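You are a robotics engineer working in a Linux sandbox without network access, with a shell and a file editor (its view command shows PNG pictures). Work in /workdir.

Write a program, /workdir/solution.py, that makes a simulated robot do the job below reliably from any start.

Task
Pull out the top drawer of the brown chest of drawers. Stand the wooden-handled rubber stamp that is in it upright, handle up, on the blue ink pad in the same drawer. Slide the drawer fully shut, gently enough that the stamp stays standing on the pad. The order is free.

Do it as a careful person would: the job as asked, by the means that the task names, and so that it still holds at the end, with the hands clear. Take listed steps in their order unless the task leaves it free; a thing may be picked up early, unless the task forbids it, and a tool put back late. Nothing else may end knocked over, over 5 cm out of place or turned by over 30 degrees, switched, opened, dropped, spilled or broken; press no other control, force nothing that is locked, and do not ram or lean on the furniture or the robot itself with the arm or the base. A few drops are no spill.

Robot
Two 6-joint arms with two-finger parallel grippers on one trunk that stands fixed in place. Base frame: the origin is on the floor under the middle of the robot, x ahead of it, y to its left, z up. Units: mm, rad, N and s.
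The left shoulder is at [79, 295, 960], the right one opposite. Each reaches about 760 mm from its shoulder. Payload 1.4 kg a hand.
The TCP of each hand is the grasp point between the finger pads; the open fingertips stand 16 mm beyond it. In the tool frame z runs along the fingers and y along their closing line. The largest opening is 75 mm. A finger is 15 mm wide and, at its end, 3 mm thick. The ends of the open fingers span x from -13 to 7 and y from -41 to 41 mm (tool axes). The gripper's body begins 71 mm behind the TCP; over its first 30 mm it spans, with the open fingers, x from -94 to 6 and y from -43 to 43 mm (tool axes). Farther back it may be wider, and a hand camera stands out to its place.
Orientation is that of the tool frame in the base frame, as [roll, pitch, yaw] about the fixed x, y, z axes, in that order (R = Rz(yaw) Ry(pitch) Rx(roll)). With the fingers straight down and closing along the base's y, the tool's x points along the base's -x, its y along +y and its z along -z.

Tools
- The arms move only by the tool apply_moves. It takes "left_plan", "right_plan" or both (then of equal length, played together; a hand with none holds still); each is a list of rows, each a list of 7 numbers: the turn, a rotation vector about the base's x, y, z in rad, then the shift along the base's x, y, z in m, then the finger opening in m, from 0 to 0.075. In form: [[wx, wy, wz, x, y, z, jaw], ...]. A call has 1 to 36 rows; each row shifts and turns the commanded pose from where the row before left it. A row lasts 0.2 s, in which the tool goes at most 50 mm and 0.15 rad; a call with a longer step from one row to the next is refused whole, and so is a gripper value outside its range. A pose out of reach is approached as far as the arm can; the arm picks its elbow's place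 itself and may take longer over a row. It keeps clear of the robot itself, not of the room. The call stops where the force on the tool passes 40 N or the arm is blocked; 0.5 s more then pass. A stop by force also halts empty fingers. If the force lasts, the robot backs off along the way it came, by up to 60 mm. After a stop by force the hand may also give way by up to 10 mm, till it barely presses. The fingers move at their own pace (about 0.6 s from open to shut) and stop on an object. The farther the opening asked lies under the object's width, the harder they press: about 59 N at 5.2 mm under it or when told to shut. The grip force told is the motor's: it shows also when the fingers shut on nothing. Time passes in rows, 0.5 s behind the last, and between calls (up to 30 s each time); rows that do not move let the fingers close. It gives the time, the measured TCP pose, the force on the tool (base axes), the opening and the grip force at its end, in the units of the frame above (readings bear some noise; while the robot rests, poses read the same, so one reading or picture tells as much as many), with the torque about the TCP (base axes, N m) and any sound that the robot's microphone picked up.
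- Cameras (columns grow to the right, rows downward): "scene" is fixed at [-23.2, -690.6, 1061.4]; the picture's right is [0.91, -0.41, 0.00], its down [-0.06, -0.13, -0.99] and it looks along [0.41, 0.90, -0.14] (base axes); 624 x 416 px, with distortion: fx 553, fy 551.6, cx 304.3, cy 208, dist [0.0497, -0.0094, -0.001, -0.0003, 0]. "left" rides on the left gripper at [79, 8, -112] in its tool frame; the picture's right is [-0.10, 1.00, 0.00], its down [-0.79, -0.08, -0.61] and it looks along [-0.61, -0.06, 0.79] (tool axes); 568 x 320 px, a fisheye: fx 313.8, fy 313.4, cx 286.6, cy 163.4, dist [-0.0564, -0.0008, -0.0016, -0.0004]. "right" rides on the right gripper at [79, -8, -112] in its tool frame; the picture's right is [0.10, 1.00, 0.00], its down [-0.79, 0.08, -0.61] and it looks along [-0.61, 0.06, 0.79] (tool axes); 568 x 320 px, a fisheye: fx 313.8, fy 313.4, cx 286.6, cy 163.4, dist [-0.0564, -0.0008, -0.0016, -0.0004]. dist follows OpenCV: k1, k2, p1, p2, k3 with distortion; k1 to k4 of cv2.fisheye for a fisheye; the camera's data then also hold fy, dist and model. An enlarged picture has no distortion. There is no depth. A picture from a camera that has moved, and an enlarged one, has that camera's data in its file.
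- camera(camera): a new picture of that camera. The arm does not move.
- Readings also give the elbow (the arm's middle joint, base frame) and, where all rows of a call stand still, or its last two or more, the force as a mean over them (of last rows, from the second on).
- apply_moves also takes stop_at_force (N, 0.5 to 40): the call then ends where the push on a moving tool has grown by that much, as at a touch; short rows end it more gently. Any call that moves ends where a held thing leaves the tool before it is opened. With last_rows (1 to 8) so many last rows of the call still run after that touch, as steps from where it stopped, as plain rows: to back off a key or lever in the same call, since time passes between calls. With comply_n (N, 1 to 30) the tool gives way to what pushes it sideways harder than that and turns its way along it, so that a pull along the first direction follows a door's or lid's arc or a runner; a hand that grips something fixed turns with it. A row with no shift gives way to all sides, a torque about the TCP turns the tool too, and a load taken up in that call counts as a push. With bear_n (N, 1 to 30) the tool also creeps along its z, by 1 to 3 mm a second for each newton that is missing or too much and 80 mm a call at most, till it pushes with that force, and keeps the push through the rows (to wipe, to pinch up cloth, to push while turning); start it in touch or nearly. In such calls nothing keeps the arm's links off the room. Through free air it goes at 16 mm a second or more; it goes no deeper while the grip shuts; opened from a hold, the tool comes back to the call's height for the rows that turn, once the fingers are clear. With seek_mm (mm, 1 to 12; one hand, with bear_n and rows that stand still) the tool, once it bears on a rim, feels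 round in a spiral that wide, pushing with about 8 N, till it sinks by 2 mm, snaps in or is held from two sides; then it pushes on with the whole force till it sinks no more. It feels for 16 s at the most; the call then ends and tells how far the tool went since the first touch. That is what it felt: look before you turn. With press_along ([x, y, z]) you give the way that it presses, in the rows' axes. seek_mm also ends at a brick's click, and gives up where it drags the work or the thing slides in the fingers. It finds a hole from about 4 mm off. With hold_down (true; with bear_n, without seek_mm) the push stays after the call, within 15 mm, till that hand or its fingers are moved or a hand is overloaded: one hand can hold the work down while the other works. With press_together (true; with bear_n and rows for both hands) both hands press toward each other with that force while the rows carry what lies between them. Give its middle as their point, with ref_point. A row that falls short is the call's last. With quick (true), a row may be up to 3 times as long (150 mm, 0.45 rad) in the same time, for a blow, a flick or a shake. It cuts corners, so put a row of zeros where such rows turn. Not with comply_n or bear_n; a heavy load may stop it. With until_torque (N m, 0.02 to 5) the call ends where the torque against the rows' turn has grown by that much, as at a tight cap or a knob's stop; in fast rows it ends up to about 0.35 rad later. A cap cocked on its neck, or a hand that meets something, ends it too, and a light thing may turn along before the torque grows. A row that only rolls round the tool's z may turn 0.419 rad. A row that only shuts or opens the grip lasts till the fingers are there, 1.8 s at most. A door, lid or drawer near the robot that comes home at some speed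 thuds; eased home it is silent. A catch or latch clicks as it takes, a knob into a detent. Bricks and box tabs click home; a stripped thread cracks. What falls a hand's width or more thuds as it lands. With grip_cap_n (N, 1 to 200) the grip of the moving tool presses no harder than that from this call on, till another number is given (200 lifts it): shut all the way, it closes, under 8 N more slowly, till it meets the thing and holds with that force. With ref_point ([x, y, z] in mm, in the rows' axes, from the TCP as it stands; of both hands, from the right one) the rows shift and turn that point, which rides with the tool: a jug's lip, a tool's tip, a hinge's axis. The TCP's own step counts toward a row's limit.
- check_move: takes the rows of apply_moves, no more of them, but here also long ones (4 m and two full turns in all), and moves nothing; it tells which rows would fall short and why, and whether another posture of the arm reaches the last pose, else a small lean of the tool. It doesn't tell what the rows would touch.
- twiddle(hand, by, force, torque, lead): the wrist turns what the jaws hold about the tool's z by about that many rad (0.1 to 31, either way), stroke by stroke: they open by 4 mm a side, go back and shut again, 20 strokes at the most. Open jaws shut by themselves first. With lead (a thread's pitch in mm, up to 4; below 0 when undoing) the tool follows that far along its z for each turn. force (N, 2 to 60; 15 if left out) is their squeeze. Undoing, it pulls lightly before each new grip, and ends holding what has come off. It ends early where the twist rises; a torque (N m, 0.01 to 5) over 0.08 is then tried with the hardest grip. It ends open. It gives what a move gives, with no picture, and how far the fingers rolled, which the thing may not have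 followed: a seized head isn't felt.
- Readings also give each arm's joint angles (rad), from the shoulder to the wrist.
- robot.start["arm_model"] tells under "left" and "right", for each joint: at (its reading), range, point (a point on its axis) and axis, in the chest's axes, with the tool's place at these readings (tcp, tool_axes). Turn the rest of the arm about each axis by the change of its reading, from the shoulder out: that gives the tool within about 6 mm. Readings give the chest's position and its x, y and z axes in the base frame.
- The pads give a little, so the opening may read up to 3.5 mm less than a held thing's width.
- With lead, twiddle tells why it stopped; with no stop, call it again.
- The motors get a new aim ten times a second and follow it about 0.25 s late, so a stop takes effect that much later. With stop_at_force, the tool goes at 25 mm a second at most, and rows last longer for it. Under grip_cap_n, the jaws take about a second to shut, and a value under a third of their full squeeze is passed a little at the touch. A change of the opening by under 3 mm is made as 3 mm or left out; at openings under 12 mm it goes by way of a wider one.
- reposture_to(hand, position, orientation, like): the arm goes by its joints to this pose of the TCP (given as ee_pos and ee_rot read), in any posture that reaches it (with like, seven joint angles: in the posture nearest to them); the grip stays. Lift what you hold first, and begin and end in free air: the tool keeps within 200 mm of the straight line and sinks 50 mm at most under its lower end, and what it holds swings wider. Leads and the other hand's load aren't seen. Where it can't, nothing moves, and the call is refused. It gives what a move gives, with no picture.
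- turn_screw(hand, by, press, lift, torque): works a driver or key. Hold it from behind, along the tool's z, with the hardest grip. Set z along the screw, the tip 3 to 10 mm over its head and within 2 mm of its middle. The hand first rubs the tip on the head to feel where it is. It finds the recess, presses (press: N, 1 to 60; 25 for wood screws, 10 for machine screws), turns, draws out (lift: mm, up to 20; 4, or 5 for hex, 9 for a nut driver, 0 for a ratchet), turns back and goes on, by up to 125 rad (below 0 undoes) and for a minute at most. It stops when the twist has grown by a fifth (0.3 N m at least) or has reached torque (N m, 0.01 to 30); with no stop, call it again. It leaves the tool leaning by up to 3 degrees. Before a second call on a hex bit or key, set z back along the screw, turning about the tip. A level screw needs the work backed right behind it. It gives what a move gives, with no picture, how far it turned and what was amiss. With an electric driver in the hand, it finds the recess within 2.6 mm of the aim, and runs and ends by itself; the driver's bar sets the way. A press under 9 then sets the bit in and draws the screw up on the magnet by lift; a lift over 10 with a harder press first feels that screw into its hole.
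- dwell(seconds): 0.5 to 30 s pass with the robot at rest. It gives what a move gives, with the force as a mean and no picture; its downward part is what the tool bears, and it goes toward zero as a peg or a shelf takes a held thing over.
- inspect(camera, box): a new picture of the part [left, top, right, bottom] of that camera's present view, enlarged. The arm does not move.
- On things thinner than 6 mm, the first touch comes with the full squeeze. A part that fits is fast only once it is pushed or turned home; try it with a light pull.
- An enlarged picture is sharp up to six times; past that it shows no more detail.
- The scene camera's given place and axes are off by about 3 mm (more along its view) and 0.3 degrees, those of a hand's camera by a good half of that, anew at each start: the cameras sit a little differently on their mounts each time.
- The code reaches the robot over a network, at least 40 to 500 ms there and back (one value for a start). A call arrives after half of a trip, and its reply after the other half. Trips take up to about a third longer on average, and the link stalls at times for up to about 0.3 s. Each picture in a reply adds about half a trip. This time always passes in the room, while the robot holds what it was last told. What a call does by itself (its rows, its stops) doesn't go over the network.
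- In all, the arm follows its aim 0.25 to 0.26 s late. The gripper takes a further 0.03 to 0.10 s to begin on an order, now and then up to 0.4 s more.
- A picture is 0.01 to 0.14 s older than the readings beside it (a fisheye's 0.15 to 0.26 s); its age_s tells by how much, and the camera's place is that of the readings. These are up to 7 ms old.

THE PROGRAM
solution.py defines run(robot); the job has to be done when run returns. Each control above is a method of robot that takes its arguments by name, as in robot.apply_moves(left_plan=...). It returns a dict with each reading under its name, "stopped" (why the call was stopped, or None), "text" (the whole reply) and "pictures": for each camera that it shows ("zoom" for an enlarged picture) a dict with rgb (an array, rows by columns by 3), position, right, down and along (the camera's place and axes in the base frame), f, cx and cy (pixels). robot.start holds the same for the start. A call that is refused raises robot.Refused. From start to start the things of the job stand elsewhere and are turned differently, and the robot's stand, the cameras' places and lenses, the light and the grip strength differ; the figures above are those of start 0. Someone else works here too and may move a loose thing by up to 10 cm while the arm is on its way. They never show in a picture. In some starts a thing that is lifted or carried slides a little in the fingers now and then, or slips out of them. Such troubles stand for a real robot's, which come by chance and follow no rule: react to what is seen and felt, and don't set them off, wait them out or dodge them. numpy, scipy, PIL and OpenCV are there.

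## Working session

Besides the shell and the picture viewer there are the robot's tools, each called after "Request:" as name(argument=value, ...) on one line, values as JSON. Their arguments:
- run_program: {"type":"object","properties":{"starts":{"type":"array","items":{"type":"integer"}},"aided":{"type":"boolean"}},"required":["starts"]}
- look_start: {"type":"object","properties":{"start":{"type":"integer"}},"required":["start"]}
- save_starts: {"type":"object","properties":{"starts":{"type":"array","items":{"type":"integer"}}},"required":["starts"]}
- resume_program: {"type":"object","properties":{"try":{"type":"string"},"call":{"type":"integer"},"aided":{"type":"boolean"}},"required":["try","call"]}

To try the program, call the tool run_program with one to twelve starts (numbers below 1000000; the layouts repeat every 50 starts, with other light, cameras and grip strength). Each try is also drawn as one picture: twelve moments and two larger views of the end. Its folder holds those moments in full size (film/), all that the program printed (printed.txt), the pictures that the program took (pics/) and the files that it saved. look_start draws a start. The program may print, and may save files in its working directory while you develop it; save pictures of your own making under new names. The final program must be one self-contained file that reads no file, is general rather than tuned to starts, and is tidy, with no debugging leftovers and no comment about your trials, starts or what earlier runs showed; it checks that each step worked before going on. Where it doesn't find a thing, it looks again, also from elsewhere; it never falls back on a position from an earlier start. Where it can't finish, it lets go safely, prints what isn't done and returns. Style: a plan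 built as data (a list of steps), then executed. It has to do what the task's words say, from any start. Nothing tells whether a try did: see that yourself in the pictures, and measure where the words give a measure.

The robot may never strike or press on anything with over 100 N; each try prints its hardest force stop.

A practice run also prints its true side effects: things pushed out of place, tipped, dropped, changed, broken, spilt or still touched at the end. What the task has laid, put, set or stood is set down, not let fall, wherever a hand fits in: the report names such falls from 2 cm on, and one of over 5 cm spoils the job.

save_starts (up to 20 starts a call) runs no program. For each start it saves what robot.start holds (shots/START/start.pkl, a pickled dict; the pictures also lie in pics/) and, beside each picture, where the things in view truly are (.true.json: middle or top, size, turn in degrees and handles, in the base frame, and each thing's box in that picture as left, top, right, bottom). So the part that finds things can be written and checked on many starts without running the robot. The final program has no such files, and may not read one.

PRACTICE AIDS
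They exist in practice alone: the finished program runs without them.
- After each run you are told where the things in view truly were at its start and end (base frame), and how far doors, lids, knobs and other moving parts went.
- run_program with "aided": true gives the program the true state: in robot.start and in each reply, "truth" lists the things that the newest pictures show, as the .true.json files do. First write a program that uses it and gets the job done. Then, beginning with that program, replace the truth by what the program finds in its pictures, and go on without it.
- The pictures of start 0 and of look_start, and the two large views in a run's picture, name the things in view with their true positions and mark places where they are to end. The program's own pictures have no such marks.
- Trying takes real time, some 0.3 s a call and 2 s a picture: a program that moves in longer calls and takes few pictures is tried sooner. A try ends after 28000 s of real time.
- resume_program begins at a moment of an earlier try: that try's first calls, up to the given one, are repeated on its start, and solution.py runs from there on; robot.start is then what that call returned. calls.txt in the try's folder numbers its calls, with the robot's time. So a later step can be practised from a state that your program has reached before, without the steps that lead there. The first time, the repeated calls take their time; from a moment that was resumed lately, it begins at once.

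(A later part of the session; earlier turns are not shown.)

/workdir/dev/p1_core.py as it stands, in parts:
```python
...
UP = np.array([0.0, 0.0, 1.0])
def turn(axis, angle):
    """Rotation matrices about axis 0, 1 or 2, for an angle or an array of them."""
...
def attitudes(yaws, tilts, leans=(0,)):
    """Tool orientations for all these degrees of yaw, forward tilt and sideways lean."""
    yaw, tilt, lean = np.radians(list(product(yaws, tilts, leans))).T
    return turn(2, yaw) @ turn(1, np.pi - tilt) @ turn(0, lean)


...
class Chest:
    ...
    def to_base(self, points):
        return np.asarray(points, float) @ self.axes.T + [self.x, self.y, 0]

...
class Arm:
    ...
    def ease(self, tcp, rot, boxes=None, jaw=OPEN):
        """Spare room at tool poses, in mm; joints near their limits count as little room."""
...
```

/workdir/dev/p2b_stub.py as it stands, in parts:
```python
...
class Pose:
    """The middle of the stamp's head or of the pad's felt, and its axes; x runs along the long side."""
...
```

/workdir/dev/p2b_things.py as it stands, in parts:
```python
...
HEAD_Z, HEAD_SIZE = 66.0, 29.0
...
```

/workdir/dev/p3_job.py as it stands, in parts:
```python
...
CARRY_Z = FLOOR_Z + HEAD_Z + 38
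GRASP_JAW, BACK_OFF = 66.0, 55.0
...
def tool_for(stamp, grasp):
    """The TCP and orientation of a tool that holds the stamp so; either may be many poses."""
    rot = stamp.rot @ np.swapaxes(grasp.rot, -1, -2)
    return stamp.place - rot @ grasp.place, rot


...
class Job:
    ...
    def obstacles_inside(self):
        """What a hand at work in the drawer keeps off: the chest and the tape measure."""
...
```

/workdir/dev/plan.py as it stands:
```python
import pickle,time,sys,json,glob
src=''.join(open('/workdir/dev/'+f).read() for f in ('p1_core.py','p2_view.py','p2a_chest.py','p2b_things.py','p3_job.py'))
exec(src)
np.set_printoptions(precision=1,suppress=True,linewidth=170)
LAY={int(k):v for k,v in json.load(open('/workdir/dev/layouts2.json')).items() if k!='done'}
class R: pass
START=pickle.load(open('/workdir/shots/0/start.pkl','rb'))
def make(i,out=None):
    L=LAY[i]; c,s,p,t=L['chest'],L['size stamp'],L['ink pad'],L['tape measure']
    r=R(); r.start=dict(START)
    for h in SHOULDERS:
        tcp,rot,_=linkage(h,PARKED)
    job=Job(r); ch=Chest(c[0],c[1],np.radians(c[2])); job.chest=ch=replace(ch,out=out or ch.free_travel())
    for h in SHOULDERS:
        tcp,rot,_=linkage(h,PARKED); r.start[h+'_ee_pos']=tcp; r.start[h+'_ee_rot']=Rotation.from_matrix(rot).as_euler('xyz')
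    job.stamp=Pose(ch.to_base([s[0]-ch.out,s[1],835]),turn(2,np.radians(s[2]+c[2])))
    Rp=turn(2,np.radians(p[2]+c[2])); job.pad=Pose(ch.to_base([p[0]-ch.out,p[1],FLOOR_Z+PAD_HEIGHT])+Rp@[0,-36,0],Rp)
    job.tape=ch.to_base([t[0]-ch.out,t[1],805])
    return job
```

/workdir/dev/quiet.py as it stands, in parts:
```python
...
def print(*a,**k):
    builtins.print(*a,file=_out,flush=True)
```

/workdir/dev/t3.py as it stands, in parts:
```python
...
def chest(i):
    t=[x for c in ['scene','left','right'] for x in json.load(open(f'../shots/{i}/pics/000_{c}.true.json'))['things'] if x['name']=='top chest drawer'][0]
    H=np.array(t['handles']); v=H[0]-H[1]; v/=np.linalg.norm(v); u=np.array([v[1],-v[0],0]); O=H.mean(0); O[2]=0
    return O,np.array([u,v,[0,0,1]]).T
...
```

Request:
run_program(starts=[43,44,45,46,47,48,49])

```text
start 43: the program ran to its end; ended at 244 s after 97 calls; force stops 0; side effects: none; picture: runs/040_start43/film.png
truly, at the start (base frame, mm): top chest drawer middle [705.0, -100.0, 810.0], slid to 0.0 (shut 0.0, open 343.0); index card middle [670.0, -180.0, 951.0], turned -90.0 degrees; marker pen middle [630.0, -370.0, 959.0], turned -80.0 degrees; heel strap middle [600.0, 90.0, 1015.0], turned to 0.0 degrees (shut 0.0, open 150.0); heel strap middle [600.0, 180.0, 1015.0], turned to 0.0 degrees (shut 0.0, open 150.0); left finished sandal middle [651.0, 91.0, 991.0], turned 0.0 degrees; right finished sandal middle [651.0, 179.0, 991.0], turned 0.0 degrees
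truly, at the end (base frame, mm): top chest drawer middle [705.0, -100.0, 810.0], slid to -0.0 (shut 0.0, open 343.0); size stamp middle [694.0, -120.0, 822.0], turned 157.0 degrees; ink pad middle [708.0, -89.0, 777.0], turned -23.0 degrees; heel strap middle [600.0, 180.0, 1015.0], turned to 0.0 degrees (shut 0.0, open 150.0); marker pen middle [630.0, -370.0, 959.0], turned -80.0 degrees; heel strap middle [600.0, 90.0, 1015.0], turned to 0.0 degrees (shut 0.0, open 150.0)
truly, parts that move: top chest drawer slides from 0 (shut) to 343 (open) mm: 0 at the start, 0 to 343 on the way, -0 at the end; heel strap turns from 0 (shut) to 150 (open) degrees: 0 at the start, 0 to 0 on the way, 0 at the end; heel strap turns from 0 (shut) to 150 (open) degrees: 0 at the start, 0 to 0 on the way, 0 at the end; second chest drawer slides from 0 (shut) to 343 (open) mm: 0 at the start, 0 to 0 on the way, 0 at the end
The stamp stands on the ink pad and the drawer is shut.

start 44: the program ran to its end; ended at 250 s after 106 calls; force stops 0; side effects: none; picture: runs/040_start44/film.png
truly, at the start (base frame, mm): top chest drawer middle [755.0, -50.0, 810.0], slid to 0.0 (shut 0.0, open 343.0); heel strap middle [650.0, 230.0, 1015.0], turned to 0.0 degrees (shut 0.0, open 150.0); heel strap middle [650.0, 140.0, 1015.0], turned to 0.0 degrees (shut 0.0, open 150.0); right finished sandal middle [701.0, 229.0, 991.0], turned 0.0 degrees; left finished sandal middle [701.0, 141.0, 991.0], turned 0.0 degrees
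truly, at the end (base frame, mm): top chest drawer middle [755.0, -50.0, 810.0], slid to -0.0 (shut 0.0, open 343.0); size stamp middle [804.0, 161.0, 822.0], turned -165.0 degrees; ink pad middle [823.0, 117.0, 777.0], turned -164.0 degrees; heel strap middle [650.0, 230.0, 1015.0], turned to 0.0 degrees (shut 0.0, open 150.0)
truly, parts that move: top chest drawer slides from 0 (shut) to 343 (open) mm: 0 at the start, 0 to 343 on the way, -0 at the end; heel strap turns from 0 (shut) to 150 (open) degrees: 0 at the start, 0 to 0 on the way, 0 at the end; heel strap turns from 0 (shut) to 150 (open) degrees: 0 at the start, 0 to 0 on the way, 0 at the end; heel strap turns from 0 (shut) to 150 (open) degrees: 0 at the start, 0 to 0 on the way, 0 at the end; second chest drawer slides from 0 (shut) to 343 (open) mm: 0 at the start, 0 to 0 on the way, 0 at the end
The stamp stands on the ink pad and the drawer is shut.

start 45: the program ran to its end; ended at 234 s after 102 calls; force stops 0; side effects: none; picture: runs/040_start45/film.png
truly, at the start (base frame, mm): top chest drawer middle [805.0, 0.0, 810.0], slid to 0.0 (shut 0.0, open 343.0); heel strap middle [700.0, 190.0, 1015.0], turned to 0.0 degrees (shut 0.0, open 150.0); heel strap middle [700.0, 280.0, 1015.0], turned to 0.0 degrees (shut 0.0, open 150.0); left finished sandal middle [750.0, 191.0, 991.0], turned 0.0 degrees; right finished sandal middle [750.0, 279.0, 991.0], turned 0.0 degrees
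truly, at the end (base frame, mm): top chest drawer middle [805.0, 0.0, 810.0], slid to -0.0 (shut 0.0, open 343.0); size stamp middle [802.0, 25.0, 822.0], turned -53.0 degrees; ink pad middle [830.0, 44.0, 777.0], turned -49.0 degrees
truly, parts that move: top chest drawer slides from 0 (shut) to 343 (open) mm: 0 at the start, 0 to 343 on the way, -0 at the end; heel strap turns from 0 (shut) to 150 (open) degrees: 0 at the start, 0 to 0 on the way, 0 at the end; heel strap turns from 0 (shut) to 150 (open) degrees: 0 at the start, 0 to 0 on the way, 0 at the end; second chest drawer slides from 0 (shut) to 343 (open) mm: 0 at the start, 0 to 0 on the way, 0 at the end; heel strap turns from 0 (shut) to 150 (open) degrees: 0 at the start, 0 to 0 on the way, 0 at the end
The stamp stands on the ink pad and the drawer is shut.

start 46: the program ran to its end; ended at 239 s after 95 calls; force stops 0; side effects: none; picture: runs/040_start46/film.png
truly, at the start (base frame, mm): top chest drawer middle [755.0, -100.0, 810.0], slid to 0.0 (shut 0.0, open 343.0); heel strap middle [650.0, 180.0, 1015.0], turned to 0.0 degrees (shut 0.0, open 150.0); heel strap middle [650.0, 90.0, 1015.0], turned to 0.0 degrees (shut 0.0, open 150.0); right finished sandal middle [701.0, 179.0, 991.0], turned 0.0 degrees; left finished sandal middle [701.0, 91.0, 991.0], turned 0.0 degrees
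truly, at the end (base frame, mm): top chest drawer middle [755.0, -100.0, 810.0], slid to -0.0 (shut 0.0, open 343.0); size stamp middle [836.0, 149.0, 822.0], turned -56.0 degrees; ink pad middle [803.0, 135.0, 777.0], turned 125.0 degrees; heel strap middle [650.0, 180.0, 1015.0], turned to 0.0 degrees (shut 0.0, open 150.0)
truly, parts that move: top chest drawer slides from 0 (shut) to 343 (open) mm: 0 at the start, 0 to 343 on the way, -0 at the end; heel strap turns from 0 (shut) to 150 (open) degrees: 0 at the start, 0 to 0 on the way, 0 at the end; heel strap turns from 0 (shut) to 150 (open) degrees: 0 at the start, 0 to 0 on the way, 0 at the end; heel strap turns from 0 (shut) to 150 (open) degrees: 0 at the start, 0 to 0 on the way, 0 at the end; second chest drawer slides from 0 (shut) to 343 (open) mm: 0 at the start, 0 to 0 on the way, 0 at the end
The stamp stands on the ink pad and the drawer is shut.

start 47: the program ran to its end; ended at 281 s after 121 calls; force stops 0; side effects: none; picture: runs/040_start47/film.png
truly, at the start (base frame, mm): top chest drawer middle [705.0, 0.0, 810.0], slid to 0.0 (shut 0.0, open 343.0); heel strap middle [600.0, 280.0, 1015.0], turned to 0.0 degrees (shut 0.0, open 150.0); heel strap middle [600.0, 190.0, 1015.0], turned to 0.0 degrees (shut 0.0, open 150.0); right finished sandal middle [651.0, 279.0, 991.0], turned 0.0 degrees; index card middle [670.0, -80.0, 951.0], turned -90.0 degrees; left finished sandal middle [651.0, 191.0, 991.0], turned 0.0 degrees; marker pen middle [630.0, -270.0, 959.0], turned -80.0 degrees
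truly, at the end (base frame, mm): top chest drawer middle [705.0, 0.0, 810.0], slid to -0.0 (shut 0.0, open 343.0); size stamp middle [824.0, 195.0, 822.0], turned 174.0 degrees; ink pad middle [816.0, 160.0, 777.0], turned 174.0 degrees; heel strap middle [600.0, 280.0, 1015.0], turned to 0.0 degrees (shut 0.0, open 150.0); heel strap middle [600.0, 190.0, 1015.0], turned to 0.0 degrees (shut 0.0, open 150.0); marker pen middle [630.0, -270.0, 959.0], turned -80.0 degrees; right finished sandal middle [651.0, 279.0, 991.0], turned 0.0 degrees
truly, parts that move: top chest drawer slides from 0 (shut) to 343 (open) mm: 0 at the start, 0 to 343 on the way, -0 at the end; heel strap turns from 0 (shut) to 150 (open) degrees: 0 at the start, 0 to 0 on the way, 0 at the end; heel strap turns from 0 (shut) to 150 (open) degrees: 0 at the start, 0 to 0 on the way, 0 at the end; second chest drawer slides from 0 (shut) to 343 (open) mm: 0 at the start, 0 to 0 on the way, 0 at the end; heel strap turns from 0 (shut) to 150 (open) degrees: 0 at the start, 0 to 0 on the way, 0 at the end
Could not pull out the top drawer: the right arm has no clear way.
The stamp stands on the ink pad and the drawer is shut.

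start 48: the program ran to its end; ended at 227 s after 99 calls; force stops 0; side effects: none; picture: runs/040_start48/film.png
truly, at the start (base frame, mm): top chest drawer middle [755.0, -50.0, 810.0], slid to 0.0 (shut 0.0, open 343.0); heel strap middle [650.0, 230.0, 1015.0], turned to 0.0 degrees (shut 0.0, open 150.0); heel strap middle [650.0, 140.0, 1015.0], turned to 0.0 degrees (shut 0.0, open 150.0); right finished sandal middle [701.0, 229.0, 991.0], turned 0.0 degrees; left finished sandal middle [701.0, 141.0, 991.0], turned 0.0 degrees
truly, at the end (base frame, mm): top chest drawer middle [755.0, -50.0, 810.0], slid to -0.0 (shut 0.0, open 343.0); size stamp middle [837.0, 153.0, 822.0], turned -144.0 degrees; ink pad middle [815.0, 180.0, 777.0], turned 35.0 degrees; heel strap middle [650.0, 230.0, 1015.0], turned to 0.0 degrees (shut 0.0, open 150.0)
truly, parts that move: top chest drawer slides from 0 (shut) to 343 (open) mm: 0 at the start, 0 to 343 on the way, -0 at the end; heel strap turns from 0 (shut) to 150 (open) degrees: 0 at the start, 0 to 0 on the way, 0 at the end; heel strap turns from 0 (shut) to 150 (open) degrees: 0 at the start, 0 to 0 on the way, 0 at the end; heel strap turns from 0 (shut) to 150 (open) degrees: 0 at the start, 0 to 0 on the way, 0 at the end; second chest drawer slides from 0 (shut) to 343 (open) mm: 0 at the start, 0 to 0 on the way, 0 at the end; kitchen scale tare button slides from 0 (shut) to 2 (open) mm: -0 at the start, -0 to -0 on the way, -0 at the end
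The stamp stands on the ink pad and the drawer is shut.

start 49: the program ran to its end; ended at 259 s after 100 calls; force stops 0; side effects: none; picture: runs/040_start49/film.png
truly, at the start (base frame, mm): top chest drawer middle [755.0, -50.0, 810.0], slid to 0.0 (shut 0.0, open 343.0); heel strap middle [650.0, 230.0, 1015.0], turned to 0.0 degrees (shut 0.0, open 150.0); heel strap middle [650.0, 140.0, 1015.0], turned to 0.0 degrees (shut 0.0, open 150.0); right finished sandal middle [701.0, 229.0, 991.0], turned 0.0 degrees; left finished sandal middle [701.0, 141.0, 991.0], turned 0.0 degrees; index card middle [720.0, -130.0, 951.0], turned -90.0 degrees; marker pen middle [680.0, -320.0, 959.0], turned -80.0 degrees
truly, at the end (base frame, mm): top chest drawer middle [755.0, -50.0, 810.0], slid to -0.0 (shut 0.0, open 343.0); size stamp middle [762.0, 55.0, 822.0], turned 78.0 degrees; ink pad middle [731.0, 63.0, 777.0], turned 80.0 degrees; heel strap middle [650.0, 230.0, 1015.0], turned to 0.0 degrees (shut 0.0, open 150.0)
truly, parts that move: top chest drawer slides from 0 (shut) to 343 (open) mm: 0 at the start, 0 to 343 on the way, -0 at the end; heel strap turns from 0 (shut) to 150 (open) degrees: 0 at the start, 0 to 0 on the way, 0 at the end; heel strap turns from 0 (shut) to 150 (open) degrees: 0 at the start, 0 to 0 on the way, 0 at the end; heel strap turns from 0 (shut) to 150 (open) degrees: 0 at the start, 0 to 0 on the way, 0 at the end; second chest drawer slides from 0 (shut) to 343 (open) mm: 0 at the start, 0 to 0 on the way, 0 at the end
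The stamp stands on the ink pad and the drawer is shut.
```

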